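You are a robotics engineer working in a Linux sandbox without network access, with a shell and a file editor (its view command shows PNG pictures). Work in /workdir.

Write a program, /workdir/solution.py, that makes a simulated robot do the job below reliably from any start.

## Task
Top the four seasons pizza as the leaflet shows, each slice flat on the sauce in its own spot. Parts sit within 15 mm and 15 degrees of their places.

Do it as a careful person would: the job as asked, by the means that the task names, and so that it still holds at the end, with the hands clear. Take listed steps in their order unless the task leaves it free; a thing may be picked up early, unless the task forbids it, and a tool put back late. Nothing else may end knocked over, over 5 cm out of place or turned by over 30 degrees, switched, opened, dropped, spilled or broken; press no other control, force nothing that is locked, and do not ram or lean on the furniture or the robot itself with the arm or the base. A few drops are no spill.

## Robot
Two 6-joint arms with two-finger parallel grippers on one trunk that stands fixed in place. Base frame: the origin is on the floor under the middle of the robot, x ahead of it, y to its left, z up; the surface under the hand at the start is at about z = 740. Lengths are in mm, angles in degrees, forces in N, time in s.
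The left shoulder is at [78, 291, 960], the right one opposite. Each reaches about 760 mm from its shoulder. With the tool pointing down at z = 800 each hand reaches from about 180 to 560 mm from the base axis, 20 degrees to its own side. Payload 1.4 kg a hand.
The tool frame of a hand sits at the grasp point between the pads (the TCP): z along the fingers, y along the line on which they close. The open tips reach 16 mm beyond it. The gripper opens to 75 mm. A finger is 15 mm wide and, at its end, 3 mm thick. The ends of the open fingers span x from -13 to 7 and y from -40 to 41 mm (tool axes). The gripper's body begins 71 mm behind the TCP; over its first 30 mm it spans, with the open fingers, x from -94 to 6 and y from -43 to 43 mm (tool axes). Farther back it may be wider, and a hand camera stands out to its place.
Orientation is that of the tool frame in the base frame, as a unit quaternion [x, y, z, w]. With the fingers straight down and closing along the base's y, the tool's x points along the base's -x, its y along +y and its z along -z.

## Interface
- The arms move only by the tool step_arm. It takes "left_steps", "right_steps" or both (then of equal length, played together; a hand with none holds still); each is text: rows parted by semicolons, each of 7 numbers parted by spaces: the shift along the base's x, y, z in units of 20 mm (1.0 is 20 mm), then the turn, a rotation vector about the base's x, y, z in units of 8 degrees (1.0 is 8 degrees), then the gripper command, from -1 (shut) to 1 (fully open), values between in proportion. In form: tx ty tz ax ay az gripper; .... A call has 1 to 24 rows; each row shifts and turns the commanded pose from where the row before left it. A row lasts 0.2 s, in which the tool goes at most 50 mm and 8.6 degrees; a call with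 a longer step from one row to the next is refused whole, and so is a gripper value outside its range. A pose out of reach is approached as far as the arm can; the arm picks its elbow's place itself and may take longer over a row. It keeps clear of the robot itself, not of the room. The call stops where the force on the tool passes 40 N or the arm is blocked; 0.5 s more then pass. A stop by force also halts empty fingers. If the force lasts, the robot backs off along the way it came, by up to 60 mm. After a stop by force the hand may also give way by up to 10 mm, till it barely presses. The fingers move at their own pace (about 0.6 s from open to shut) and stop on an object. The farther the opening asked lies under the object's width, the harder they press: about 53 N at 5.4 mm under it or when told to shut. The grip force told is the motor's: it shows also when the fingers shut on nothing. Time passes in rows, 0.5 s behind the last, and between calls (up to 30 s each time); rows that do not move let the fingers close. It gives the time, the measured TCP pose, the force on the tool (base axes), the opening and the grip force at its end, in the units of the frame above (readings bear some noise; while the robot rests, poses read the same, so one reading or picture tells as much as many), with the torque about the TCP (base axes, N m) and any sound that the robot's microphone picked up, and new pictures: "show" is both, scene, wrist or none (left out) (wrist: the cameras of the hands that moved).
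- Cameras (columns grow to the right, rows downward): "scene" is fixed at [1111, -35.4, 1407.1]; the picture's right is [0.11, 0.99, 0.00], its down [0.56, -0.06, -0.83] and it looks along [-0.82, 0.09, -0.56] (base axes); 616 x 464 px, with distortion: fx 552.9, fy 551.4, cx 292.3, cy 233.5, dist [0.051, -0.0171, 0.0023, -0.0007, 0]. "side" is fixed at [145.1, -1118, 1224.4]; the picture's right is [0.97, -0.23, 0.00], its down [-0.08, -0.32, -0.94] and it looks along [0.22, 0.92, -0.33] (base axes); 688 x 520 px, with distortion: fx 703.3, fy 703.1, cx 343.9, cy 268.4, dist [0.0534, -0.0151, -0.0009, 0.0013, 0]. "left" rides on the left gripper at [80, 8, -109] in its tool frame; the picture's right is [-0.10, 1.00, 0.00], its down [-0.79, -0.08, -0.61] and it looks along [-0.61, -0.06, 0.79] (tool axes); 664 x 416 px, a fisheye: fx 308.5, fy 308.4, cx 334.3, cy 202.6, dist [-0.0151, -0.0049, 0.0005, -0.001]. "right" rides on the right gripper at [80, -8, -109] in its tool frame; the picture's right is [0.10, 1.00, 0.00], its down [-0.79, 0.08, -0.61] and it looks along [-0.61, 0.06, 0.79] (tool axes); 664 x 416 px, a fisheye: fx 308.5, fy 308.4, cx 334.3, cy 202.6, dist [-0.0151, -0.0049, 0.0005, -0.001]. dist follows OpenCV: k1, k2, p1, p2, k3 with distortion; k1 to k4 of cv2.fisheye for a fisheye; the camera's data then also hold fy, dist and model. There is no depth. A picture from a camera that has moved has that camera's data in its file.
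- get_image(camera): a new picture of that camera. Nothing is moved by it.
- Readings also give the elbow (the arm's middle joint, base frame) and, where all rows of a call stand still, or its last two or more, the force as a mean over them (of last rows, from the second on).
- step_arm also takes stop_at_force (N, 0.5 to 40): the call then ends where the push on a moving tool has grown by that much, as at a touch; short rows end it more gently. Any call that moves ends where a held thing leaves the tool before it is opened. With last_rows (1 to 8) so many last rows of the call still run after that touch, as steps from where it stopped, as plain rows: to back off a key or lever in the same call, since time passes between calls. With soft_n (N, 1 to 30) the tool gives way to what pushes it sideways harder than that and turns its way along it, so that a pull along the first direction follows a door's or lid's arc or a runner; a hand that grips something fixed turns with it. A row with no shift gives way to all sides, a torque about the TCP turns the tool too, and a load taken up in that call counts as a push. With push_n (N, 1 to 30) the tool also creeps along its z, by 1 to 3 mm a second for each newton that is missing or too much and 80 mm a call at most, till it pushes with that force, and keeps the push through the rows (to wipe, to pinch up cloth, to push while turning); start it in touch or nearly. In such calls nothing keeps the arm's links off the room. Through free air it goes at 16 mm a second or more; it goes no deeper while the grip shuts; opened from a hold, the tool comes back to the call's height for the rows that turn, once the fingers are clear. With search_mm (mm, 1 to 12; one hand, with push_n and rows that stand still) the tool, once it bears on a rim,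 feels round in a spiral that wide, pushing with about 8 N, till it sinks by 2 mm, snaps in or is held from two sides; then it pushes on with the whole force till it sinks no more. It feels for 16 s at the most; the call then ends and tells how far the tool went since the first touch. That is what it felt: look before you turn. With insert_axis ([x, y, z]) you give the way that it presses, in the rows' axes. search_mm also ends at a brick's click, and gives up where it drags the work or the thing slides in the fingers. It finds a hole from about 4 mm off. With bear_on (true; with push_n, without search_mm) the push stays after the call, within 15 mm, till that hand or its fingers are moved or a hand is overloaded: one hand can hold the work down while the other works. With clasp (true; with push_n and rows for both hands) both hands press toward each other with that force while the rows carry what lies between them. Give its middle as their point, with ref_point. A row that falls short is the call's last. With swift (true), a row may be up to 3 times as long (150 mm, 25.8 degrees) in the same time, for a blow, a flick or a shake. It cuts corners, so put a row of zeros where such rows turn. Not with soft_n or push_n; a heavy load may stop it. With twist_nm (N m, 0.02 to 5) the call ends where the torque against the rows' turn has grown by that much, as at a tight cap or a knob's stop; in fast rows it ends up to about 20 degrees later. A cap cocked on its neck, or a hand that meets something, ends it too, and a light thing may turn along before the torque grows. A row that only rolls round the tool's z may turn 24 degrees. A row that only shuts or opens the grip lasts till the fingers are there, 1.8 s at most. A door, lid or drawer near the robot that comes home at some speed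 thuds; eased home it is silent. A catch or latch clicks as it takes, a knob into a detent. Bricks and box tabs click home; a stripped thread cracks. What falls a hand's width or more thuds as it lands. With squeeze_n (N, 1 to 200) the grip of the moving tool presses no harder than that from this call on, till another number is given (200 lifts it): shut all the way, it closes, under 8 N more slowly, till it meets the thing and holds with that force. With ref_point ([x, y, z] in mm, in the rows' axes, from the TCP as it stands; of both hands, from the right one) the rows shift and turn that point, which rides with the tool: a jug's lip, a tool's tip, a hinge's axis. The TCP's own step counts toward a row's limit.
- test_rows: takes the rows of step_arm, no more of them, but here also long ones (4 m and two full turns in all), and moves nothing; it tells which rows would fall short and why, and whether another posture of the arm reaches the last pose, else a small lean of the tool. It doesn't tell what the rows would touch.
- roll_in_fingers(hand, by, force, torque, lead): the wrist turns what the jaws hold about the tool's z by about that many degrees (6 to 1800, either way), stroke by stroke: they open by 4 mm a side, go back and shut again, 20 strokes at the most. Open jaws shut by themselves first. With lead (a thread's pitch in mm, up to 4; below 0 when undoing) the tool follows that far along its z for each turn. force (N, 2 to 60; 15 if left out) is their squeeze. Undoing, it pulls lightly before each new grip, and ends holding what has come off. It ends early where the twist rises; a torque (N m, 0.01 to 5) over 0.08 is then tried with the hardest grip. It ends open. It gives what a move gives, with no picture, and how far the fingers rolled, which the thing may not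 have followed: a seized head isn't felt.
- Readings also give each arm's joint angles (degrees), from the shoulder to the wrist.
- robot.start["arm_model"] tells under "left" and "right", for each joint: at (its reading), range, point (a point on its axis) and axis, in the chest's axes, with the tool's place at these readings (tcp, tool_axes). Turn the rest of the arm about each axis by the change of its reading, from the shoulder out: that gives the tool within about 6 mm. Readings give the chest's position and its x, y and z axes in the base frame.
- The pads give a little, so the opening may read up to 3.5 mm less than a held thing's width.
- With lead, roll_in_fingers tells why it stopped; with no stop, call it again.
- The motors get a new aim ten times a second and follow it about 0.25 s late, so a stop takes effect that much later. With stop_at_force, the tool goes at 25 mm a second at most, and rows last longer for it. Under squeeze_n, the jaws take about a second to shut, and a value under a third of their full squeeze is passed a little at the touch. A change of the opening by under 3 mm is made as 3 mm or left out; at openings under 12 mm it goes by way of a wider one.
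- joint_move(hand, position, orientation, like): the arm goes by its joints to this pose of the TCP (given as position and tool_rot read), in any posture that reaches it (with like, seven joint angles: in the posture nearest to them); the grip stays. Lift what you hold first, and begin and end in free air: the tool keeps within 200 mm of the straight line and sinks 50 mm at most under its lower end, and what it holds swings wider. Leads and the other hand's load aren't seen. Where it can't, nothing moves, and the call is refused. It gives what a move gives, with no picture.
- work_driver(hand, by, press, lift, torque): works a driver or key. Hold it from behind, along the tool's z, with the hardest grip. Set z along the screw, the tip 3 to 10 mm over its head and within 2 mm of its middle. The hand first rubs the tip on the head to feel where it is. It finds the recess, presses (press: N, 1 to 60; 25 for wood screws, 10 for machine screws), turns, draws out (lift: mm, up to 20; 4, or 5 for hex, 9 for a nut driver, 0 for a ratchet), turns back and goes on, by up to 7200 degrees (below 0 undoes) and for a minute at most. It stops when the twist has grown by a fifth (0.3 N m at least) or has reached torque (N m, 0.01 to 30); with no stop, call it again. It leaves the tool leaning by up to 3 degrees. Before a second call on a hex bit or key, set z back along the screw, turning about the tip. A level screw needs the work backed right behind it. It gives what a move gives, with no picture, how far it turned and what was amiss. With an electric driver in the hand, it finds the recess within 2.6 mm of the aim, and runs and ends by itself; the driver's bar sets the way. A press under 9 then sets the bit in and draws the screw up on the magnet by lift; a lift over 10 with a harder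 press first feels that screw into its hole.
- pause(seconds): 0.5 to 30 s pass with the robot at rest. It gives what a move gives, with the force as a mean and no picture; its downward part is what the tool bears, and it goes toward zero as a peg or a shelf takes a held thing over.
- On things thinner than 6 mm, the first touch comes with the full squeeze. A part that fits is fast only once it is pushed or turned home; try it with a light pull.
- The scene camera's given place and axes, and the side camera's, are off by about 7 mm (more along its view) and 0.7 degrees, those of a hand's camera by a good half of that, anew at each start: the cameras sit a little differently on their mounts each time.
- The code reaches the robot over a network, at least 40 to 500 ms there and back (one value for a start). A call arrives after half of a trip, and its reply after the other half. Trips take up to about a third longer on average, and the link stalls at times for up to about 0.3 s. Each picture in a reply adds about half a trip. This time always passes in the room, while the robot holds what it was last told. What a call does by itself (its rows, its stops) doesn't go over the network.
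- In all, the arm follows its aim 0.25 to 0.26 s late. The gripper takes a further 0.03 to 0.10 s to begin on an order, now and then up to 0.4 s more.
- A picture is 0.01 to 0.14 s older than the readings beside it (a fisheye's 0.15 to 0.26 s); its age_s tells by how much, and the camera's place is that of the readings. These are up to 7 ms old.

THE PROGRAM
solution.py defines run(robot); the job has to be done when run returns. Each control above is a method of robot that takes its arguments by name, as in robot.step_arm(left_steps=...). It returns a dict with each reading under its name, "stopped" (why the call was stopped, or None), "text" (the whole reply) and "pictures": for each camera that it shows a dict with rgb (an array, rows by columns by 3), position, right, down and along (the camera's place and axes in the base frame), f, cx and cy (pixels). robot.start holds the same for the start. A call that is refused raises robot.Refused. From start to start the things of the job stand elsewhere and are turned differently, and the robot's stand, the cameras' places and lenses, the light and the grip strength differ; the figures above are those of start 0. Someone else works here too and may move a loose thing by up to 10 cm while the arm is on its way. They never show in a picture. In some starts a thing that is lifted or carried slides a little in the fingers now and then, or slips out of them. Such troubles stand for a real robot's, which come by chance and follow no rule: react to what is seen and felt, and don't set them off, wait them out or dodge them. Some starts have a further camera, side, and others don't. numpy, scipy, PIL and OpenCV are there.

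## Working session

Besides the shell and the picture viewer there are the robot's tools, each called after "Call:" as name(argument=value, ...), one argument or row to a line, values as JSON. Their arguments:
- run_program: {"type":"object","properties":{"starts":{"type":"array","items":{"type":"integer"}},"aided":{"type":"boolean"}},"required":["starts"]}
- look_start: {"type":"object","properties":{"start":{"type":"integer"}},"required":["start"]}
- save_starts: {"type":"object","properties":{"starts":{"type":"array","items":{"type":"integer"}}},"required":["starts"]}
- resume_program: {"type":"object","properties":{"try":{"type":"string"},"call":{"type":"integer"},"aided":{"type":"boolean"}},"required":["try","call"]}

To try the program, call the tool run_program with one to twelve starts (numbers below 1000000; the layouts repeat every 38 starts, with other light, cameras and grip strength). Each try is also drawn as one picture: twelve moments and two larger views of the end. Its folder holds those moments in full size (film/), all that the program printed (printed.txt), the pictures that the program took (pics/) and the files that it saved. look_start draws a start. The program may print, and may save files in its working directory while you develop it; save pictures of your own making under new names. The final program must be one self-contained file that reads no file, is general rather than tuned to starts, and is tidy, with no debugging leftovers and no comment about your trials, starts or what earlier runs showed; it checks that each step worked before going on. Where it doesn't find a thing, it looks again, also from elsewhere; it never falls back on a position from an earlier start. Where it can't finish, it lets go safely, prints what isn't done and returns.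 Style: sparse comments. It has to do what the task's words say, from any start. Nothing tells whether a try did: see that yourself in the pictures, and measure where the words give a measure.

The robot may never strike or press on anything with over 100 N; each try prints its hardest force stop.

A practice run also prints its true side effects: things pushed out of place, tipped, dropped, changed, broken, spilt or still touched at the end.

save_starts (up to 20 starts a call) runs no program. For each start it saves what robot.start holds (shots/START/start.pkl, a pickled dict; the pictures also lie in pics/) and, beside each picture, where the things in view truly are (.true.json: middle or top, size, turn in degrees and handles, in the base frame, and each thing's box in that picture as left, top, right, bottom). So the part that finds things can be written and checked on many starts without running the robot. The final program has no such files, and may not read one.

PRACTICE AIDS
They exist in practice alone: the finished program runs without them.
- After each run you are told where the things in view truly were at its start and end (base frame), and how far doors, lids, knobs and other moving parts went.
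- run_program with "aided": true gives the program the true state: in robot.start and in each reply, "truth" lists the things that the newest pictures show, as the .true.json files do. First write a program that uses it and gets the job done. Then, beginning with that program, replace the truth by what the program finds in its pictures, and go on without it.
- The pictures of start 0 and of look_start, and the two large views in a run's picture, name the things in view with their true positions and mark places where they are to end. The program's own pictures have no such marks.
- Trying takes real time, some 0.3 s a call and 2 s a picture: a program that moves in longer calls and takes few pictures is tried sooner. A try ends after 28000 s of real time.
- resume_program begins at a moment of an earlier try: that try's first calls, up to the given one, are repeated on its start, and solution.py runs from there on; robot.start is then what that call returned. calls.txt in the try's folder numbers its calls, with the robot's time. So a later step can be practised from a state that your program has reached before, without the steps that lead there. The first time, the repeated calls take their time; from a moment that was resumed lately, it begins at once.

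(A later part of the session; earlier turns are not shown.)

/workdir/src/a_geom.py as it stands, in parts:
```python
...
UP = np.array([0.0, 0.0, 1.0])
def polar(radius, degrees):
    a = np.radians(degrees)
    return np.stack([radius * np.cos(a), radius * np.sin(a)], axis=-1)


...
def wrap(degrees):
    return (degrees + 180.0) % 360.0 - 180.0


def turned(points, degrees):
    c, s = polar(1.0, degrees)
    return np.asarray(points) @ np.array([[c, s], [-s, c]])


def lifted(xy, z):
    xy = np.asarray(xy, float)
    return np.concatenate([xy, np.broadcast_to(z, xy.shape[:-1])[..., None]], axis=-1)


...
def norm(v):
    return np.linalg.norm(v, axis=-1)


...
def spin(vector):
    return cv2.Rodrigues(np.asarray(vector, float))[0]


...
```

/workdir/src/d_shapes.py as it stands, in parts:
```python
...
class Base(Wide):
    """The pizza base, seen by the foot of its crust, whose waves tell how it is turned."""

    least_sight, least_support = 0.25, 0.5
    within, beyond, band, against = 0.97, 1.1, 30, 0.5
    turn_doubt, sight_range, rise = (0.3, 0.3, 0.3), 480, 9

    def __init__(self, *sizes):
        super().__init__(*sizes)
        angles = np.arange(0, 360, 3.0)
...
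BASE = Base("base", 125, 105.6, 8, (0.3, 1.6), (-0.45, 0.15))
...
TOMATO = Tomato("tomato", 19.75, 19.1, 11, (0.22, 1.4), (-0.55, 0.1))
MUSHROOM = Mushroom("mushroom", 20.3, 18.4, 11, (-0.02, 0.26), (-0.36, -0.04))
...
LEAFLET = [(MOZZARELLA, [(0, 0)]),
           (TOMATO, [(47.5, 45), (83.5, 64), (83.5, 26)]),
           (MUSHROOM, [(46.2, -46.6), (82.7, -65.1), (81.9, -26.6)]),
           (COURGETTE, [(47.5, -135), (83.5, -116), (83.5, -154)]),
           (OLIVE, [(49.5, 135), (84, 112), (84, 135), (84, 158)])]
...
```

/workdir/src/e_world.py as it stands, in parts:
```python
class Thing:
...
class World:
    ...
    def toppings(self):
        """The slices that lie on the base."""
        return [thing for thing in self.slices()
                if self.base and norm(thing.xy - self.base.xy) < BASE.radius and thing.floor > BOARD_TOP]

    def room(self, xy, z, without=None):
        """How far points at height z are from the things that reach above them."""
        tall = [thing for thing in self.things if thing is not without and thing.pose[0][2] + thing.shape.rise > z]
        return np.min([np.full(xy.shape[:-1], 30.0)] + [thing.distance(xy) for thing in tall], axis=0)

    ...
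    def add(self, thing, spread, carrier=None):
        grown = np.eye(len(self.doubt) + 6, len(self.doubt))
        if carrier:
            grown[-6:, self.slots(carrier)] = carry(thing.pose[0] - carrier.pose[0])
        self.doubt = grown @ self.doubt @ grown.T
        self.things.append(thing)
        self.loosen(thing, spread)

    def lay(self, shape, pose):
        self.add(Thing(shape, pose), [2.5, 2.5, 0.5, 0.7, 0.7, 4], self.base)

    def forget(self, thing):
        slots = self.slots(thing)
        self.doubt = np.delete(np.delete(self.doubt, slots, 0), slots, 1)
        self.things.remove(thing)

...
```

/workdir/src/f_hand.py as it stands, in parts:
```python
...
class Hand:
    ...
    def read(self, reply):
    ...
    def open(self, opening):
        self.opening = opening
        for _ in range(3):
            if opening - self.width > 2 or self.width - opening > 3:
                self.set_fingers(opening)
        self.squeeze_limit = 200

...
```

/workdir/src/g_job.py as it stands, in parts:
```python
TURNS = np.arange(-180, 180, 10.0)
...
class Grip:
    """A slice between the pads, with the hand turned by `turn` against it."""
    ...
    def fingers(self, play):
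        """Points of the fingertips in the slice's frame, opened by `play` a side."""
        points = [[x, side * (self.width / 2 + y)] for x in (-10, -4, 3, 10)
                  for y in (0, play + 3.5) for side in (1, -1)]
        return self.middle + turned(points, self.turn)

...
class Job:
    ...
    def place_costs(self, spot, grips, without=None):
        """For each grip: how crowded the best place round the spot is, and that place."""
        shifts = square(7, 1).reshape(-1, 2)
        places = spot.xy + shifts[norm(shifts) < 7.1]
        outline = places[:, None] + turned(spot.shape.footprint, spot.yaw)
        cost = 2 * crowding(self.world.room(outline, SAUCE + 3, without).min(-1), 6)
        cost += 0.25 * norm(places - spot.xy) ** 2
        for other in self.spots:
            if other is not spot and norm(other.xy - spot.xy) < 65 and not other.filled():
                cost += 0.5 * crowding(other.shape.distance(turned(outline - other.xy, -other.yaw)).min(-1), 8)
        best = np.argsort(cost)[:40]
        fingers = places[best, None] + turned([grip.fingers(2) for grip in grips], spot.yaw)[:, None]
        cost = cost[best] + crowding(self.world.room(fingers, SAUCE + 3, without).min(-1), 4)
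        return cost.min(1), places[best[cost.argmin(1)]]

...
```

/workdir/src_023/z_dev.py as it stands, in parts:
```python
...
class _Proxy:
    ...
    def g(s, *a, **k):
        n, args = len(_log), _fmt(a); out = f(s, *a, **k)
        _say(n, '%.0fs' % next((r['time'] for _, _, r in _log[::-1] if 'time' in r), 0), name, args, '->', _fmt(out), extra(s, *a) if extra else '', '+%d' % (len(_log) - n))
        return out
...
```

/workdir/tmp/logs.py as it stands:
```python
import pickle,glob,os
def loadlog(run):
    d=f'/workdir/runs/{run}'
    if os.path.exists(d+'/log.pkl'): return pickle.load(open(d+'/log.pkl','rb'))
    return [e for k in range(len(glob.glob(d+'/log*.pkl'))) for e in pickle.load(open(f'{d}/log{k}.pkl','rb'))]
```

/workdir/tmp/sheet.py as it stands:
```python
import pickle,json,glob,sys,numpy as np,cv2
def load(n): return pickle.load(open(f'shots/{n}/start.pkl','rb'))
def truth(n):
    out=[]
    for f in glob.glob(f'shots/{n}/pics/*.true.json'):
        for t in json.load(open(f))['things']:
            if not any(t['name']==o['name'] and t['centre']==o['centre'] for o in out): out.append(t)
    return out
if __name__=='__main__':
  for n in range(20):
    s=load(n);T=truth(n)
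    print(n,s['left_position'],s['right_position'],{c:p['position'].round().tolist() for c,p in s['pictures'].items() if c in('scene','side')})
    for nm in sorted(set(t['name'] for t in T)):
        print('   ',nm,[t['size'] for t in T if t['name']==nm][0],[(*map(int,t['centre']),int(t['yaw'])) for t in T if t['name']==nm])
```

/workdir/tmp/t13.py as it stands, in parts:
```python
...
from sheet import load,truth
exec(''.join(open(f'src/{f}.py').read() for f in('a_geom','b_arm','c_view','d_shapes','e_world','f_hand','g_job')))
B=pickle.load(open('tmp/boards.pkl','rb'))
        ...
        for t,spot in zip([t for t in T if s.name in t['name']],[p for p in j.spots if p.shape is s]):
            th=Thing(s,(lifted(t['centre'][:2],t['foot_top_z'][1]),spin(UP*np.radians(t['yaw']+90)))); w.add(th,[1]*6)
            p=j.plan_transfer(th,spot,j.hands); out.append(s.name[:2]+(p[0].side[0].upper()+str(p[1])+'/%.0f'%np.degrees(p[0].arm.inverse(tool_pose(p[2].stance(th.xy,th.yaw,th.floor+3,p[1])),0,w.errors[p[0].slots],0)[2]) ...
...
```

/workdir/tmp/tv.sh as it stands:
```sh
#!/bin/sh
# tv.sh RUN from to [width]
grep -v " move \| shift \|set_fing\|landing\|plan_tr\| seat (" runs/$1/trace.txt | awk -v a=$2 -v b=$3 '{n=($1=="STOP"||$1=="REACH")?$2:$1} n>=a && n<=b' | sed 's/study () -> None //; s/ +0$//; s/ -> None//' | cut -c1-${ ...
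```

```bash
cd /workdir; tmp/tv.sh 024_start30 0 900 150 | grep -v "search\| [LR] [a-z]*[(-]\| [LR] boa\| [LR] $\| [LR]$" | head -150
```

```text
5 5s forget_base () 
1 14s find_base () -> True  +8
9 25s find_board ()  +4
18 37s shut () -> 15.0  +1
13 46s stroke (L [[556.1,32.9,763.0,350.0,26.0],[533.3,58.9,763.0,357.5,26.0],[507.3,81.8,763.0,365.0,26.0],[478.5,101.3,763.0,372.5,26.0]]) -> [504.2
24 46s forget_base () 
24 50s find_base ([504.2,-13.3]) -> True  +3
13 50s seat_base ()  +14
35 71s pinch (45.5) -> True w44.4 F1.7 +5
27 73s pick (mozz[612, -346, 757] spot[0, 0]) -> R  +14
41 87s place (R spot[0, 0])  +10
57 103s pinch (39.5) -> True w38.1 F1.3 +2
51 104s pick (toma[450, 237, 756] spot[34, 34]) -> L  +9
60 119s place (L spot[34, 34])  +10
79 138s pinch (39.5) -> True w38.5 F1.2 +3
70 140s pick (toma[502, 310, 751] spot[37, 75]) -> L  +13
83 162s place (L spot[37, 75])  +13
107 185s pinch (39.5) -> True w38.5 F1.2 +2
96 187s pick (toma[367, 256, 752] spot[75, 37]) -> L  +14
110 205s place (L spot[75, 37])  +13
128 228s pinch (33.3) -> True w31.8 F1.6 +11
123 229s pick (mush[528, 149, 755] spot[32, -34]) -> L  +17
140 252s place (L spot[32, -34])  +14
160 264s pinch (34.4) -> True w33.2 F1.4 +2
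154 266s pick (mush[608, 149, 755] spot[35, -75]) -> L  +9
163 282s place (L spot[35, -75])  +11
179 293s pinch (34.4) -> True w33.6 F1.4 +2
174 295s pick (mush[448, 149, 756] spot[73, -37]) -> L  +8
182 308s place (L spot[73, -37])  +9
197 331s pinch (36.0) -> True w34.6 F2.0 +9
191 333s pick (cour[592, -429, 755] spot[-34, -34]) -> R  +16
207 349s place (R spot[-34, -34])  +12
228 364s pinch (36.0) -> True w35.0 F1.6 +2
222 366s pick (cour[432, -427, 755] spot[-37, -75]) -> R  +9
231 381s place (R spot[-37, -75])  +12
250 393s pinch (36.0) -> True w35.3 F1.3 +2
243 395s pick (cour[512, -426, 755] spot[-75, -37]) -> R  +10
253 409s place (R spot[-75, -37])  +11
270 432s pinch (19.9) -> True w16.4 F2.4 +11
264 434s pick (oliv[492, -346, 755] spot[-35, 35]) -> R  +18
282 451s place (R spot[-35, 35])  +13
301 463s pinch (19.9) -> True w18.5 F1.4 +2
295 465s pick (oliv[442, -347, 755] spot[-31, 78]) -> R  +9
304 480s place (R spot[-31, 78])  +11
320 500s pinch (19.9) -> True w16.8 F2.1 +8
315 501s pick (oliv[392, -347, 755] spot[-59, 59]) -> R  +14
329 516s place (R spot[-59, 59])  +10
344 527s pinch (19.9) -> True w19.2 F1.5 +2
339 529s pick (oliv[542, -346, 755] spot[-78, 31]) -> R  +8
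347 542s place (R spot[-78, 31])  +11
364 559s pinch (19.9) -> True w17.8 F1.2 +5
358 561s pick (oliv[473, 61, 774] spot[-31, 78]) -> L  +12
370 569s place (L spot[-31, 78])  +8
387 590s shut () -> 15.7  +1
381 601s stroke (R [[579.1,-104.4,762.8,400.0,36.0],[600.1,-129.5,762.8,400.0,36.0],[621.1,-154.5,762.8,400.0,36.0],[642.1,-179.5,762.8,400.0,36.0]]) 
394 601s forget_base () 
394 604s find_base ([568.2,-91.6]) -> True  +3
402 614s shut () -> 15.4  +1
397 622s stroke (R [[545.0,-207.9,763.8,350.0,14.0],[549.9,-195.9,763.8,350.8,14.0],[554.6,-183.8,763.8,351.7,14.0],[559.2,-171.7,763.8,352.5,14.0]]) 
408 622s forget_base () 
408 626s find_base ([574.2,-57.6]) -> True  +3
411 641s stroke (R [[460.5,-41.5,763.1,440.0,14.0],[447.1,-30.2,763.1,437.5,14.0],[434.2,-18.3,763.1,435.0,14.0],[421.8,-5.8,763.1,432.5,14.0]]) -> [5
421 641s forget_base () 
421 645s find_base ([574.1,-61.5]) -> True  +3
434 669s shut () -> 16.4  +1
424 677s stroke (L [[486.4,11.2,762.7,410.0,14.0],[471.7,19.6,762.7,410.8,14.0],[457.0,27.9,762.7,411.7,14.0],[442.1,35.9,762.7,412.5,14.0]]) -> [533.
440 677s forget_base () 
440 682s find_base ([533.2,-33.3]) -> True  +3
448 694s shut () -> 16.4  +1
443 701s stroke (L [[458.6,47.8,762.9,400.0,14.0],[449.6,58.5,762.9,400.0,14.0],[440.6,69.2,762.9,400.0,14.0],[431.6,79.9,762.9,400.0,14.0]]) -> [505.
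454 701s forget_base () 
454 706s find_base ([505.3,-8.7]) -> True  +3
381 706s seat_base ()  +76
464 723s pinch (45.5) -> True w44.4 F2.0 +2
457 724s pick (mozz[499, -12, 774] spot[0, 0]) -> R  +10
467 736s place (R spot[0, 0])  +10
484 757s pinch (39.5) -> True w38.1 F2.2 +6
477 758s pick (toma[534, 56, 772] spot[37, 75]) -> L  +14
491 773s place (L spot[37, 75])  +13
510 786s pinch (39.5) -> True w38.1 F1.9 +2
504 788s pick (toma[572, 12, 772] spot[75, 37]) -> L  +9
513 802s place (L spot[75, 37])  +13
532 817s pinch (39.5) -> True w38.5 F1.1 +2
526 819s pick (toma[532, 17, 772] spot[34, 34]) -> R  +9
535 831s place (R spot[34, 34])  +11
552 842s pinch (45.5) -> True w44.8 F1.4 +2
546 844s pick (mozz[502, -19, 774] spot[0, 0]) -> R  +9
555 856s place (R spot[0, 0])  +11
574 872s pinch (34.4) -> True w33.6 F1.4 +2
566 874s pick (mush[574, -45, 772] spot[73, -37]) -> L  +11
577 887s place (L spot[73, -37])  +12
594 896s pinch (34.4) -> True w33.9 F1.3 +2
589 898s pick (mush[536, -37, 772] spot[32, -34]) -> L  +8
597 911s place (L spot[32, -34])  +12
615 925s pinch (36.0) -> True w35.0 F1.4 +2
609 927s pick (cour[433, -33, 772] spot[-75, -37]) -> R  +9
618 939s place (R spot[-75, -37])  +11
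636 957s pinch (34.4) -> True w33.9 F1.0 +4
629 959s pick (mush[542, -36, 772] spot[32, -34]) -> L  +12
641 973s place (L spot[32, -34])  +12
658 988s pinch (34.4) -> True w33.9 F1.1 +7
653 989s pick (mush[547, -44, 772] spot[32, -34]) -> L  +13
666 1002s place (L spot[32, -34])  +11
683 1018s pinch (45.5) -> True w44.4 F2.6 +2
677 1019s pick (mozz[501, -12, 774] spot[0, 0]) -> R  +9
686 1028s place (R spot[0, 0])  +8
700 1043s pinch (34.4) -> True w33.2 F2.2 +2
694 1045s pick (mush[542, -35, 772] spot[32, -34]) -> L  +9
703 1057s place (L spot[32, -34])  +11
719 1067s pinch (19.9) -> True w18.5 F1.6 +2
714 1069s pick (oliv[477, 39, 772] spot[-35, 35]) -> L  +8
722 1080s place (L spot[-35, 35])  +8
730 1097s pick (cour[468, -46, 772] spot[-34, -34])  +10
745 1108s pinch (36.0) -> True w34.6 F1.8 +2
740 1109s pick (cour[468, -46, 772] spot[-34, -34]) -> R  +8
748 1119s place (R spot[-34, -34])  +9
764 1145s pinch (19.9) -> True w17.1 F1.9 +12
757 1147s pick (oliv[443, 33, 772] spot[-31, 78]) -> L  +20
777 1162s place (L spot[-31, 78])  +11
800 1185s pinch (36.0) -> True w35.0 F1.3 +2
788 1186s pick (cour[470, -37, 778] spot[-34, -34]) -> R  +15
803 1199s place (R spot[-34, -34])  +12
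815 1216s pick (oliv[470, 6, 773] spot[-59, 59])  +10
830 1237s pinch (19.9) -> True w18.2 F1.0 +11
825 1239s pick (oliv[425, 15, 772] spot[-78, 31]) -> L  +17
842 1251s place (L spot[-78, 31])  +12
```

View /workdir/runs/024_start30/film.png

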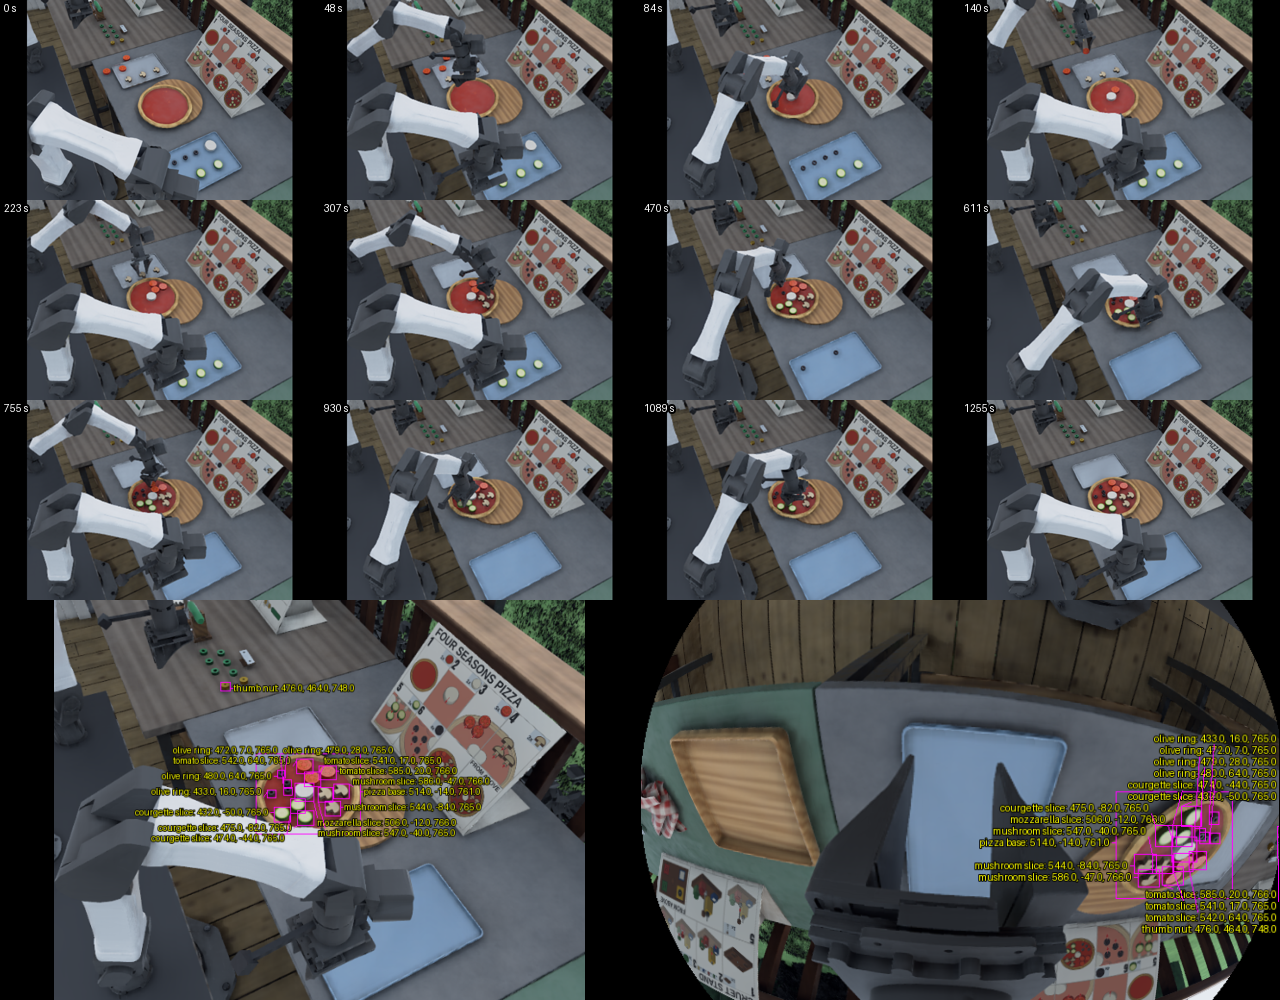

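```bash
cd /workdir; cat > tmp/rel.py <<'EOF'
"""rel.py RUN a b: true toppings in the leaflet frame, printed when changed"""
import sys; sys.path.insert(0,'tmp')
from logs import loadlog
exec(''.join(open(f'src/{f}.py').read() for f in('a_geom','b_arm','c_view','d_shapes')))
L=loadlog(sys.argv[1]); last=None
for i in range(int(sys.argv[2]),min(int(sys.argv[3]),len(L))):
    T=L[i][2].get('truth') or []; b=[t for t in T if t['name']=='pizza base']
    if not b: continue
    b=b[0]; out=[]
    for shape,places in LEAFLET:
        c=[t for t in T if shape.name in t['name']]
        for p in places:
            if not c: continue
            R=[turned(np.subtract(t['centre'][:2],b['centre'][:2]),-b['yaw']-90)-polar(*p) for t in c]; k=np.argmin(norm(np.array(R))); t=c[k]
            out.append('%s%.0f,%.0f'%(shape.name[:2],*R[k])+('z%d'%(t['foot_top_z'][0]-760) if abs(t['foot_top_z'][0]-760)>1 else '')+('t%d'%t['tilt'] if t['tilt']>2 else '') if norm(R[k])<40 else '-')
    bo=[t['centre'][:2] for t in T if 'board' in t['name']]
    s='%s y%d t%d '%(np.int32(b['centre']).tolist(),b['yaw'],b['tilt'])+' '.join(out)
    if s!=last: print(i,s,bo)
    last=s
EOF
python3 tmp/rel.py 024_start30 336 458 | cut -c1-190; grep -v "set_fing\|search" runs/024_start30/trace.txt | awk '{n=($1=="STOP"||$1=="REACH")?$2:$1} n>=347 && n<=412' | sed 's/study () -> None //; s/ +0$//; s/ -> None//' | grep -v "move\|shift" | cut -c1-260
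```

```text
336 [507, -15, 761] y-92 t0 mo-6,-0 to-6,-4 to-2,-3 to-4,-2 mu0,4 mu1,0 mu3,0 co-2,-4 co3,-5 co-4,2 ol3,1 ol-1,0 ol-2,-0 ol17,27 []
347 [507, -15, 761] y-92 t0 mo-6,-0 to-6,-4 to-2,-3 to-4,-2 mu0,4 mu1,0 mu3,0 co-2,-4 co3,-5 co-4,2 ol3,1 ol-1,0 ol-2,-0 ol1,-2z16 [[594.0, -68.0]]
348 [507, -15, 761] y-92 t0 mo-6,-0 to-6,-4 to-2,-3 to-4,-2 mu0,4 mu1,0 mu3,0 co-2,-4 co3,-5 co-4,2 ol3,1 ol-1,0 ol-2,-0 ol-0,-3z14 [[594.0, -68.0]]
350 [507, -15, 761] y-92 t0 mo-6,-0 to-6,-4 to-2,-3 to-4,-2 mu0,4 mu1,0 mu3,0 co-2,-4 co3,-5 co-4,2 ol3,1 ol-1,0 ol-2,-0 ol1,-1z18 [[594.0, -68.0]]
351 [507, -15, 761] y-92 t0 mo-6,-0 to-6,-4 to-2,-3 to-4,-2 mu0,4 mu1,0 mu3,0 co-2,-4 co3,-5 co-4,2 ol3,1 ol-1,0 ol-2,-0 ol1,-1z17 [[594.0, -68.0]]
352 [507, -15, 761] y-92 t0 mo-6,-0 to-6,-4 to-2,-3 to-4,-2 mu0,4 mu1,0 mu3,0 co-2,-4 co3,-5 co-4,2 ol3,1 ol-1,0 ol-2,-0 ol-1,-2z15 [[594.0, -68.0]]
353 [507, -15, 761] y-92 t0 mo-6,-0 to-6,-4 to-2,-3 to-4,-2 mu0,4 mu1,0 mu3,0 co-2,-4 co3,-5 co-4,2 ol3,1 ol-1,0 ol-2,-0 ol-0,-1 [[594.0, -68.0]]
365 [507, -15, 761] y-92 t0 mo-6,-0 to-6,-4 to-2,-3 to-4,-2 mu0,4 mu1,0 mu3,0 co-2,-4 co3,-5 co-4,2 ol3,1 ol-0,0 ol-2,-0 ol-0,-1 []
366 [507, -15, 761] y-92 t0 mo-6,-0 to-6,-4 to-2,-3 to-4,-2 mu0,4 mu1,0 mu3,0 co-2,-4 co3,-5 co-4,2 ol3,1 ol-0,-1 ol-2,-0 ol-0,-2 []
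369 [507, -15, 761] y-92 t0 mo-6,-0 to-6,-4 to-2,-3 to-4,-2 mu0,4 mu1,0 mu3,0 co-2,-4 co3,-5 co-4,2 ol3,1 ol-0,-1z30 ol-2,-0 ol-0,-2 []
370 [507, -15, 761] y-92 t0 mo-6,-0 to-6,-4 to-2,-3 to-4,-2 mu0,4 mu1,0 mu3,0 co-2,-4 co3,-5 co-4,2 ol3,1 ol1,-1z18 ol-2,-0 ol-0,-2 []
373 [507, -15, 761] y-92 t0 mo-6,-0 to-6,-4 to-2,-3 to-4,-2 mu0,4 mu1,0 mu3,0 co-2,-4 co3,-5 co-4,2 ol3,1 ol-0,1 ol-2,-0 ol-0,-2 []
374 [508, -16, 761] y-92 t0 mo-7,-0 to-7,-4 to-2,-3 to-4,-2 mu0,5 mu-0,0 mu3,0 co-3,-4 co2,-5 co-4,2 ol2,1 ol-1,1 ol-2,-0 ol-0,-1 []
387 [508, -16, 762] y-91 t0 mo-7,-0 to-6,-4 to-1,-3 to-4,-3 mu1,3 mu-3,1 mu-4,1 co-3,-3 co2,-6 co-4,3 ol2,1 ol0,2 ol-1,1 ol0,-1 [[594.0, -68.0]]
388 [563, -81, 762] y-89 t0 mo-10,3 to-10,-4 to-10,-5 to-10,-6 mu-2,6 mu-5,8 mu-5,-1 co-4,6 co-1,6 co-2,19 ol-0,4 ol-5,-2 ol-3,3 ol3,8 [[595.0, -68.0]]
389 [564, -82, 761] y-89 t0 mo-11,3 to-11,-5 to-10,-6 to-11,-7 mu-3,6 mu-6,7 mu-6,-1 co-4,6 co-2,6 co-3,19 ol-1,4 ol-5,-2 ol-3,3 ol3,8 [[595.0, -68.0]]
390 [568, -94, 761] y-91 t0 mo-11,4 to-11,-4 to-12,-6 to-11,-5 mu-2,6 mu-5,9 mu-6,-0 co-4,6 co-0,5 co-3,18 ol-2,3 ol-7,-3 ol-4,3 ol1,7 [[595.0, -68.0]]
391 [568, -94, 761] y-91 t0 mo-11,4 to-11,-4 to-12,-6 to-11,-5 mu-2,6 mu-5,9 mu-6,-0 co-4,6 co-0,5 co-3,18 ol-2,3 ol-7,-3 ol-3,3 ol1,7 [[595.0, -68.0]]
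401 [568, -94, 761] y-91 t0 mo-11,4 to-11,-4 to-12,-6 to-11,-5 mu-2,6 mu-5,9 mu-6,-0 co-4,6 co-0,5 co-3,18 ol-2,3 ol-7,-3 ol-4,3 ol1,7 [[595.0, -68.0]]
402 [568, -93, 760] y-90 t1 mo-11,3 to-11,-5 to-11,-6 to-11,-10 mu-3,6 mu-6,7 mu-5,-1 co-4,7 co-1,5 co-3,19 ol-2,-3 ol-3,-16t3 ol-2,-5 ol-1,5 [[595.0, -68.0]]
403 [576, -70, 761] y-88 t0 mo-11,3 to-11,-4 to-11,-6 to-12,-12 mu-3,7 mu-5,8 mu-5,0 co-4,6 co-1,5 co-3,18 ol-5,-14 ol-1,-26 ol-6,-13 ol-7,-2 [[595.0, -68.0]]
404 [577, -61, 762] y-87 t0 mo-12,3 to-11,-5 to-11,-6 to-13,-13 mu-3,6 mu-6,7 mu-6,-1 co-5,7 co-2,6 co-4,19 ol-5,-14 ol-1,-25 ol-5,-12 ol-8,-2 [[595.0, -68.0]]
405 [577, -61, 762] y-87 t1 mo-12,4 to-11,-5 to-11,-6 to-13,-13 mu-3,6 mu-6,7 mu-6,-1 co-5,7 co-4,8 co-4,19 ol-5,-13 ol-1,-25 ol-5,-12 ol-8,-2 [[595.0, -68.0]]
406 [577, -61, 761] y-87 t0 mo-12,4 to-11,-5 to-11,-6 to-13,-13 mu-3,6 mu-6,7 mu-6,-1 co-5,7 co-4,10 co-4,19 ol-5,-13 ol-1,-25 ol-5,-12 ol-8,-1 [[595.0, -68.0]]
414 [577, -61, 761] y-87 t0 mo-12,4 to-11,-5 to-11,-6 to-13,-13 mu-3,6 mu-6,7 mu-6,-1 co-5,7 co-4,10 co-4,19 ol-5,-13 ol-1,-25 ol-5,-12 ol-7,-1 [[595.0, -68.0]]
417 [577, -61, 761] y-87 t0 mo-12,4 to-11,-5 to-11,-6 to-13,-13 mu-3,6 mu-6,7 mu-6,-1 co-5,7 co-4,10 co-4,19 ol-5,-13 ol-1,-25 ol-5,-12 ol-7,-0 [[595.0, -68.0]]
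420 [577, -61, 761] y-87 t0 mo-12,4 to-11,-5 to-11,-6 to-13,-13 mu-3,6 mu-6,7 mu-6,-1 co-5,7 co-4,10 co-4,19 ol-5,-13 ol-1,-25 ol-5,-12 ol-8,-1 [[595.0, -68.0]]
434 [577, -62, 761] y-88 t0 mo-11,3 to-11,-4 to-11,-6 to-12,-12 mu-3,8 mu-5,8 mu-11,3 co-4,7 co-3,9 co-3,18 ol-5,-14 ol-1,-25 ol-6,-12 ol-7,-1 [[595.0, -68.0]]
435 [544, -44, 762] y-89 t0 mo-11,3 to-10,-4 to-11,-6 to-13,-13 mu-3,7 mu-5,7 mu-11,5 co-4,6 co-3,10 co-3,18 ol-5,-13 ol-1,-25 ol-7,-12 ol-7,-1 [[595.0, -68.0]]
436 [536, -40, 761] y-89 t0 mo-11,3 to-11,-4 to-12,-5 to-13,-12 mu-3,7 mu-5,8 mu-12,5 co-5,6 co-4,10 co-3,19 ol-6,-13 ol-2,-25 ol-7,-12 ol-8,-1 []
439 [536, -40, 761] y-89 t0 mo-12,3 to-11,-4 to-12,-5 to-13,-12 mu-3,7 mu-5,8 mu-12,5 co-5,6 co-4,10 co-3,19 ol-6,-13 ol-2,-25 ol-7,-12 ol-8,-1 []
448 [537, -41, 761] y-89 t0 mo-12,4 to-12,-4 to-12,-5 to-14,-12 mu-4,8 mu-6,8 mu-13,6 co-5,7 co-5,11 co-4,19 ol-6,-12 ol-2,-24 ol-8,-11 ol-8,-1 []
449 [519, -20, 761] y-89 t0 mo-12,4 to-11,-4 to-11,-5 to-13,-12 mu-4,7 mu-6,8 mu-12,5 co-5,7 co-4,10 co-3,19 ol-6,-12 ol-2,-25 ol-7,-11 ol-8,-1 []
450 [512, -12, 762] y-89 t0 mo-12,4 to-12,-4 to-12,-5 to-14,-11 mu-4,8 mu-6,9 mu-13,6 co-5,7 co-4,11 co-4,19 ol-6,-12 ol-2,-24 ol-8,-11 ol-8,-1 []
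451 [511, -11, 762] y-89 t2 mo-11,3 to-11,-4 to-11,-5 to-13,-12 mu-3,7 mu-5,8z2 mu-12,5z2 co-5,6 co-4,10 co-3,18 ol-6,-13 ol-2,-25 ol-7,-11z-2 ol-8,-2z-2 []
452 [514, -14, 762] y-88 t0 mo-12,4 to-12,-4 to-12,-6 to-13,-12 mu-5,8 mu-6,8 mu-12,5 co-5,8 co-5,10 co-5,20 ol-6,-12 ol-2,-24 ol-8,-10 ol-8,1 []
453 [514, -14, 761] y-88 t0 mo-12,4 to-12,-4 to-12,-6 to-13,-12 mu-5,8 mu-6,8 mu-12,5 co-5,7 co-5,10 co-5,20 ol-6,-12 ol-2,-24 ol-7,-10 ol-8,1 []
347 529s landing (R spot[-78, 31]) -> [428.2,17.1,763.3,39.2,14.0] 
350 534s R bas(-2,-1,0,1) moz(-2,-1,1) tom(-2,-1,1) tom(-1,-1,1) mus(-1,-1,1,-1) mus(-2,-1,1,-0) mus(-1,-1,1,-0) cou(-1,-1,0) boa(-2,-1,-0) cou(-1,-2,0) cou(-1,-1,-0) Holi(-1,-1,1)
350 534s landing (R spot[-78, 31]) -> [428.4,17.4,763.9,39.2,14.0] 
358 542s R bas(-2,-1,0,1) moz(-2,-1,1) tom(-2,-1,1) tom(-1,-1,1) mus(-1,-1,1,-1) mus(-2,-1,1,-0) mus(-2,-1,1,-0) cou(-1,-1,0) boa(-2,-1,-0) cou(-2,-2,0) cou(-1,-1,-0) oli(-2,-1,0) oli(-4,-3,3)
347 542s place (R spot[-78, 31])  +11
358 542s plan_transfer (oliv[473, 61, 774] spot[-31, 78] (L R)) -> (L 14 g-20) 
362 551s L bas(-2,-1,0,1) moz(-2,-1,1) tom(-2,-1,1) tom(-1,-1,1) mus(-2,-1,1,-1) mus(-3,-1,1,-0) mus(-2,-1,1,-0) cou(-2,-1,0) boa cou(-2,-2,0) oli(-2,-1,0) oli(-1,-1,0) oli(-2,-1,0) oli(-1,-1,1)
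362 551s plan_transfer (oliv[476, 63, 772] spot[-31, 78] (L)) -> (L 14 g-10) 
364 559s pinch (19.9) -> True w17.8 F1.2 +5
358 561s pick (oliv[473, 61, 774] spot[-31, 78]) -> L  +12
370 561s landing (L spot[-31, 78]) -> [476.0,63.5,764.3,29.8,14.0] 
373 563s L bas(-2,-1,0,1) moz(-2,-1,1) tom(-2,-1,1) tom(-1,-1,1) mus(-2,-1,1,-1) mus(-3,-1,1,-0) mus(-2,-1,1,-0) cou(-2,-1,0) boa oli(-2,-1,0) oli(-1,-1,0) oli(-2,-0,0) Holi(-3,-1,2)
373 563s landing (L spot[-31, 78]) -> [475.4,62.5,762.4,29.8,14.0] 
378 569s L bas(-3,-0,0,0) moz(-2,-0,1) tom(-2,-0,1) tom(-2,-0,1) mus(-3,-1,1,-1) mus(-3,-0,1,-0) mus(-3,-0,1,-0) cou(-2,-0,0) boa oli(-2,0,0) oli(-2,-0,0) oli(-3,-0,0) oli(-2,-0,0)
370 569s place (L spot[-31, 78])  +8
381 574s L bas(-3,-0,0,0) moz(-2,-0,1) tom(-2,-0,1) tom(-2,-0,1) mus(-3,-1,1,-1) mus(-3,-0,1,-0) mus(-3,-0,1,-0) cou(-2,-1,0) boa(-3,-1,-0) cou(-2,-1,0) cou(-3,-0,0) oli(-2,-0,1) oli(-2,-0,0) oli(-3,-0,0) oli(-2,-0,0)
381 574s seat () -> [591.4,-69.3] 
381 574s seat () -> [591.4,-69.3] 
381 574s seat () -> [591.4,-69.3] 
385 584s R bas(-3,-1,0,0) moz(-3,-0,1) tom(-2,-0,1) mus(-3,-1,1,-0) mus(-3,-1,1,-0) mus(-3,-0,1,-0) cou(-2,-0,1) boa(-3,-1,-0) cou(-2,-0,1) oli(-2,-0,1) oli(-3,-0,1) oli(-3,-0,0) oli(-2,-0,1)
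387 590s shut () -> 15.7  +1
381 601s stroke (R [[579.1,-104.4,762.8,400.0,36.0],[600.1,-129.5,762.8,400.0,36.0],[621.1,-154.5,762.8,400.0,36.0],[642.1,-179.5,762.8,400.0,36.0]]) -> [568.2,-91.6]  +13
394 601s forget_base () 
397 604s R boa(-3,-1,-0) bas(-3,-1,0,-0) moz(-2,-1,1) tom(-1,-1,0) tom(-1,-0,-0) tom(-1,-0,0) mus(-3,-1,1,-1) mus(-3,-2,1,0) cou(-3,-1,1) cou(-4,-1,2) cou(-3,-1,1) oli(-2,-1,0) oli(-3,-1,0) oli(-2,-1,1)
394 604s find_base ([568.2,-91.6]) -> True  +3
397 604s seat () -> [579.6,-59.9] 
397 604s seat () -> [579.6,-59.9] 
400 609s R bas(-3,-1,0,-0) moz(-2,-1,1) tom(-2,-0,1) tom(-2,0,0) tom(-1,0,0) mus(-3,-0,1,-1) mus(-3,-1,1,2) mus(-1,0,0,0) cou(-3,-1,1) cou(-3,-1,1) cou(-3,-1,1) oli(-2,-0,1) oli(-2,-1,1) oli(-4,-2,2)
402 614s shut () -> 15.4  +1
397 622s stroke (R [[545.0,-207.9,763.8,350.0,14.0],[549.9,-195.9,763.8,350.8,14.0],[554.6,-183.8,763.8,351.7,14.0],[559.2,-171.7,763.8,352.5,14.0]]) -> [574.2,-57.6]  +11
408 622s forget_base () 
411 626s R boa(-4,-1,-0) bas(-3,-0,1,-1) moz(-2,-1,1) tom(-2,-0,1) tom(-2,0,1) tom(-1,0,0) mus(-3,-1,2,-0) mus(-3,-0,1,-0) mus(-2,0,1,1) cou(-3,-1,1) cou(-4,-0,1) cou(-2,-0,1)
408 626s find_base ([574.2,-57.6]) -> True  +3
411 626s seat () -> [531.4,-38.6] 
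411 626s seat () -> [531.4,-38.6] 
411 641s stroke (R [[460.5,-41.5,763.1,440.0,14.0],[447.1,-30.2,763.1,437.5,14.0],[434.2,-18.3,763.1,435.0,14.0],[421.8,-5.8,763.1,432.5,14.0]]) -> [574.1,-61.5]  +10
381 706s seat_base ()  +76
```

```bash
cd /workdir; python3 tmp/rel.py 024_start37 60 445 | grep -v "z[0-9]" | cut -c1-150 | awk 'NR%2==0' | tail -32; tmp/tv.sh 024_start37 0 900 120 | grep  "pinch\|stroke\|pick\|place\|STOP\|REACH" | awk '{printf "%s %s %s %s %s| ", $1,$3,$(NF-2),$(NF-1),$NF} NR%3==0{print ""}'; grep " shift " runs/024_start37/trace.txt | awk '{printf "%s(%s) ", $(NF-1),$NF}'; echo; grep " shift " runs/024_start30/trace.txt | awk '{printf "%s(%s) ", $(NF-1),$NF}'
```

```text
67 [368, 51, 760] y-62 t1 - - - - - - - - - - - - - - [[358.0, 60.0]]
69 [337, 77, 762] y-85 t0 - - - - - - - - - - - - - - [[358.0, 60.0]]
71 [337, 78, 761] y-85 t0 - - - - - - - - - - - - - - [[358.0, 60.0]]
83 [353, 60, 761] y-87 t0 - - - - - - - - - - - - - - [[358.0, 60.0]]
86 [354, 60, 761] y-87 t0 - - - - - - - - - - - - - - [[358.0, 60.0]]
107 [354, 60, 761] y-87 t0 mo-1,-2 - - - - - - - - - - - - - [[358.0, 60.0]]
129 [354, 59, 761] y-87 t0 mo-1,-1 to-4,-0 - - - - - - - - - - - - [[358.0, 60.0]]
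153 [354, 59, 761] y-87 t0 mo-1,-1 to-4,-0 to-5,3 - - - - - - - - - - - [[358.0, 60.0]]
175 [354, 59, 761] y-87 t0 mo-1,-1 to-4,-0 to-5,3 to-2,-0 - - - - - - - - - - [[358.0, 60.0]]
214 [354, 59, 761] y-87 t0 mo-2,-1 to-4,-0 to-5,3 to-2,-0 mu-2,8 mu-1,3 - - - - - - - - [[358.0, 60.0]]
251 [354, 59, 761] y-87 t0 mo-2,-1 to-4,-0 to-6,2 to-2,-0 mu-2,8 mu-1,3 mu-4,6 - - - - - - - [[358.0, 60.0]]
274 [354, 59, 761] y-87 t0 mo-2,-1 to-4,-0 to-6,2 to-2,-0 mu-2,8 mu-1,3 mu-1,5 co-5,-4 co-2,37 co36,-1 - - - - [[358.0, 60.0]]
325 [354, 59, 761] y-87 t0 mo-2,-1 to-4,-0 to-6,2 to-2,-0 mu-2,8 mu-1,3 mu-1,5 co-5,-4 co0,-4 co-9,1t3 - - - - [[358.0, 60.0]]
350 [354, 59, 761] y-87 t0 mo-2,-1 to-4,-0 to-6,2 to-2,-0 mu-2,8 mu-1,3 mu-1,5 co-5,-4 co0,-4 co-9,3 ol-0,1 - ol24,-24 - [[358.0, 60.0]]
374 [354, 59, 761] y-87 t0 mo-2,-1 to-4,-0 to-6,3 to-2,-0 mu-2,8 mu-2,3 mu-1,5 co-5,-4 co0,-4 co-9,3 ol-0,1 ol-2,-0 ol26,18 - [[358.0, 60.0]]
401 [354, 59, 761] y-87 t0 mo-2,-1 to-4,-0 to-6,3 to-2,-0 mu-2,8 mu-2,3 mu-1,5 co-5,-4 co0,-4 co-9,3 ol-0,1 ol-1,1 ol0,-0 ol19,28 [[358.0, 60.0]]
432 [354, 60, 761] y-87 t0 mo-2,-2 to-4,-1 to-7,2 to-2,-1 mu-2,7 mu-2,2 mu-1,4 co-6,-5 co0,-5 co-9,2 ol-0,-0 ol-2,-0 ol0,-1 ol-2,-0 [[358.0, 60.0]]
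18 stroke stroke (R [[243.3,-95.7,762.9,490.0,20.0],[225.6,-40.3,762.9,473.3,20.0],[224.7,18.1,762.9,456.7,20.0],[241.3,74.| 34 stroke stroke (L [[258.6,-5.4,762.9,300.0,14.0],[242.7,27.8,762.9,289.2,14.0],[233.3,63.4,762.9,278.3,14.0],[230.7,100.1| 48 stroke stroke (L [[432.1,176.8,763.2,310.0,14.0],[462.4,129.1,763.2,293.3,14.0],[477.7,74.6,763.2,276.7,14.0],[476.7,18| 
62 stroke stroke (L [[308.8,-50.5,763.1,330.0,14.0],[282.8,-33.4,763.1,320.8,14.0],[259.8,-12.3,763.1,311.7,14.0],[240.5,1| 76 stroke stroke (L [[444.0,36.1,763.2,610.0,14.0],[450.1,27.8,763.2,608.3,14.0],[456.0,19.2,763.2,606.7,14.0],[461.5,10.5| 97 pinch w44.5 F2.2 +2| 
90 pick -> R +10| 100 place spot[0, 0]) +12| 118 pinch w38.8 F1.0 +2| 
112 pick -> L +9| 121 place spot[34, 34]) +12| 138 pinch w37.6 F2.1 +10| 
133 pick -> L +16| 149 place spot[37, 75]) +8| 162 pinch w38.0 F1.9 +6| 
157 pick -> L +12| 169 place spot[75, 37]) +11| 187 pinch w33.2 F2.0 +2| 
180 pick -> L +10| 190 place spot[32, -34]) +11| 206 pinch w33.6 F1.6 +2| 
201 pick -> L +8| 209 place spot[35, -75]) +10| 225 pinch w36.9 F1.0 +1| 
219 pick spot[73, -37]) +13| 238 pinch w31.9 F1.2 +6| 232 pick -> L +13| 
245 place spot[73, -37]) +12| 264 pinch w34.8 F1.8 +2| 257 pick -> R +10| 
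267 place spot[-34, -34]) +11| 286 pinch w35.0 F1.3 +2| 281 pick -> R +8| 
289 place spot[-37, -75]) +12| 316 pinch w35.1 F1.0 +2| 310 pick -> R +9| 
319 place spot[-75, -37]) +12| 336 pinch w19.6 F1.1 +8| 331 pick -> R +14| 
345 place spot[-35, 35]) +10| 361 pinch w16.7 F1.5 +9| 355 pick -> R +16| 
371 place spot[-31, 78]) +9| 385 pinch w16.9 F1.1 +11| 380 pick -> R +17| 
397 place spot[-59, 59]) +9| 411 pinch w19.4 F1.6 +15| 406 pick -> R +21| 
427 place spot[-78, 31]) +10| 1.7(+1) 1.9(+1) 1.5(+1) 0.9(+1) 0.8(+1) 1.4(+2) 1.3(+1) 1.1(+3) 0.6(+2) 2.0(+1) 1.2(+1) 0.5(+4) 0.5(+1) 0.7(+1) 0.9(+1) 0.7(+1) 0.9(+1) 1.1(+1) 0.7(+1) 1.5(+3) 1.4(+2) 0.8(+2) 0.4(+2) 0.4(+2) 1.2(+1) 0.9(+1) 0.4(+2) 1.3(+1) 1.6(+2) 1.1(+1) 1.4(+1) 1.9(+2) 0.5(+3) 1.5(+2) 1.4(+1) 1.4(+2) 1.5(+2) 0.8(+2) 0.4(+1) 0.5(+1) 1.0(+3) 0.8(+1) 1.3(+2) 0.6(+1) 1.2(+2) 1.6(+2) 0.4(+1) 0.9(+1) 1.2(+2) 0.3(+1) 0.6(+1) 1.1(+2) 1.6(+2) 1.6(+1) 0.9(+1) 0.9(+1) 0.6(+1) 1.8(+1) 1.5(+1) 1.3(+2) 0.9(+1) 
1.8(+1) 1.9(+2) 0.5(+2) 1.1(+1) 1.6(+2) 1.2(+1) 0.8(+1) 1.5(+2) 1.4(+1) 1.6(+1) 0.6(+2) 3.6(+5) 1.3(+1) 1.1(+1) 0.3(+1) 2.2(+4) 1.3(+2) 1.7(+1) 1.5(+1) 2.0(+5) 1.3(+2) 0.8(+2) 1.2(+1) 1.1(+2) 1.8(+2) 0.8(+1) 0.7(+1) 1.0(+2) 0.5(+1) 0.9(+1) 0.8(+3) 0.7(+2) 1.0(+1) 1.9(+2) 1.0(+2) 1.9(+3) 1.0(+1) 2.2(+3) 1.3(+3) 0.8(+1) 0.9(+1) 1.1(+2) 1.3(+3) 2.3(+3) 0.8(+2) 0.8(+1) 1.3(+2) 0.2(+2) 0.9(+1) 1.4(+1) 0.6(+2) 1.1(+1) 1.3(+1) 1.2(+1) 1.8(+3) 0.5(+1) 1.2(+1) 0.7(+1) 1.2(+1) 1.4(+1) 0.9(+1) 5.3(+5) 3.5(+5) 0.5(+1) 2.4(+2) 1.0(+1) 1.1(+2) 1.4(+1) 1.7(+2) 0.8(+1) 3.2(+5) 0.9(+1) 0.9(+2) 1.2(+1) 2.4(+4) 1.4(+2) 1.5(+1) 1.3(+1) 1.9(+3) 1.0(+1) 1.5(+2) 0.4(+1) 1.1(+3) 1.3(+1) 1.3(+1) 1.6(+3) 1.1(+4) 1.3(+1) 1.3(+1) 1.3(+1) 1.2(+3) 0.8(+2) 1.0(+1) 0.6(+1) 0.7(+3) 0.5(+1) 1.4(+1) 0.9(+2) 1.3(+2) 0.5(+3) 1.6(+1) 0.6(+1) 0.4(+1) 1.3(+2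) 1.0(+1) 0.8(+1) 0.8(+1) 1.8(+1) 0.9(+1) 1.3(+3) 1.1(+1) 1.7(+1) 0.9(+1) 0.9(+1) 1.2(+1) 6.5(+2) 0.5(+1) 1.4(+1) 1.0(+1) 1.5(+1) 1.1(+1) 0.6(+2) 0.5(+2) 1.9(+2) 1.6(+1) 1.0(+1) 0.5(+4) 0.3(+1) 1.3(+1) 10.2(+2) 0.5(+1) 0.5(+1) 1.1(+3) 1.8(+2) 
```

```bash
cd /workdir; cat > tmp/t15.py <<'EOF'
import sys,pickle,time; sys.path.insert(0,'tmp')
from sheet import load
src=''.join(open(f'src/{f}.py').read() for f in('a_geom','b_arm','c_view','d_shapes','e_world','f_hand','g_job'))
src=src.replace("without).min(-1), 6)","without).min(-1), P[0])").replace("0.25 * norm(places","P[1] * norm(places").replace("-other.yaw)).min(-1), 8)","-other.yaw)).min(-1), P[2])").replace("norm(shifts) < 7.1","norm(shifts) < P[3]")
exec(src)
class Rb: start=load(0)
j=Job(Rb); w=j.world; w.add(Thing(BASE,(np.array([420,0,761.]),spin(UP*-np.pi/2))),[1]*6)
np.set_printoptions(linewidth=200,suppress=True,precision=1)
for P in [(6,.25,8,7.1),(5,.3,6,6.1),(4.5,.35,6,6.1),(4,.35,5,5.1)]:
    rs=np.random.RandomState(0); O=[];G=[];F=[]
    for k in range(12):
        for t in w.toppings(): w.forget(t)
        o=[];g=[];f=[]
        for spot in j.spots:
            grips=[Grip(spot.shape,t) for t in TURNS]; W=np.array([x.width for x in grips]); grips=[x for x in grips if x.width<W.min()+1.8]
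            c,p=j.place_costs(spot,grips); c=c+np.array([(wrap(x.turn+(30 if spot.shape in(TOMATO,MUSHROOM) else -30))/40)**2 for x in grips]); i=c.argmin()
            xy=p[i]+rs.randn(2)*1.1
            g.append(w.room(xy+spot.shape.footprint,765).min()); f.append(w.room(xy+grips[i].fingers(3.2),765).min()); o.append(norm(xy-spot.xy))
            w.lay(spot.shape,(lifted(xy,760+spot.shape.height),np.eye(3)))
        O.append(o);G.append(g);F.append(f)
    print(P); print(' off max',np.max(O,0)); print(' gap min',np.min(G,0)); print(' fing min',np.min(F,0))
EOF
python3 tmp/t15.py
```

```text
(6, 0.25, 8, 7.1)
 off max [4.3 2.7 7.3 6.  6.5 3.6 4.1 4.2 3.9 3.4 2.9 2.5 3.  3.2]
 gap min [30.   3.3  1.4  1.2  5.4  3.4  3.3  4.2  3.6  4.1 12.4 11.6  9.3  9.6]
 fing min [30.   2.8  0.4  2.8  8.9  3.   1.4  9.9  2.2  7.2  4.2  3.4  2.1  0.2]
(5, 0.3, 6, 6.1)
 off max [2.9 2.7 4.6 6.  4.5 3.5 5.  2.9 2.8 3.1 2.9 2.5 3.  3.2]
 gap min [30.   3.2  0.4  1.2  5.2  2.4  2.4  4.1  2.8  3.6 13.8 11.6  9.3  9.6]
 fing min [30.   5.1  1.7  2.8  9.2  2.2  0.8 10.4  2.5  6.4  5.6  3.4  2.1  0.2]
(4.5, 0.35, 6, 6.1)
 off max [2.9 2.5 3.8 3.9 4.5 2.8 5.  2.9 2.8 3.1 2.9 2.5 3.  3.2]
 gap min [30.   3.2  0.4  1.3  5.2  2.4  2.4  4.1  2.8  3.7 13.8 11.6  9.3  9.6]
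 fing min [30.   5.1  1.7  2.4  9.2  2.2  0.8 10.4  2.5  7.   5.6  3.4  2.1  0.2]
(4, 0.35, 5, 5.1)
 off max [2.7 2.7 3.8 4.4 3.6 2.8 5.  2.9 2.8 3.1 2.9 2.5 3.  3.2]
 gap min [30.   2.5  0.4  0.5  5.6  1.9  2.4  4.8  2.8  3.7 14.5 11.6  9.3  9.6]
 fing min [30.   4.1  1.1  2.9  9.9  2.   0.8 11.3  2.5  7.   6.2  3.4  2.1  0.2]
```

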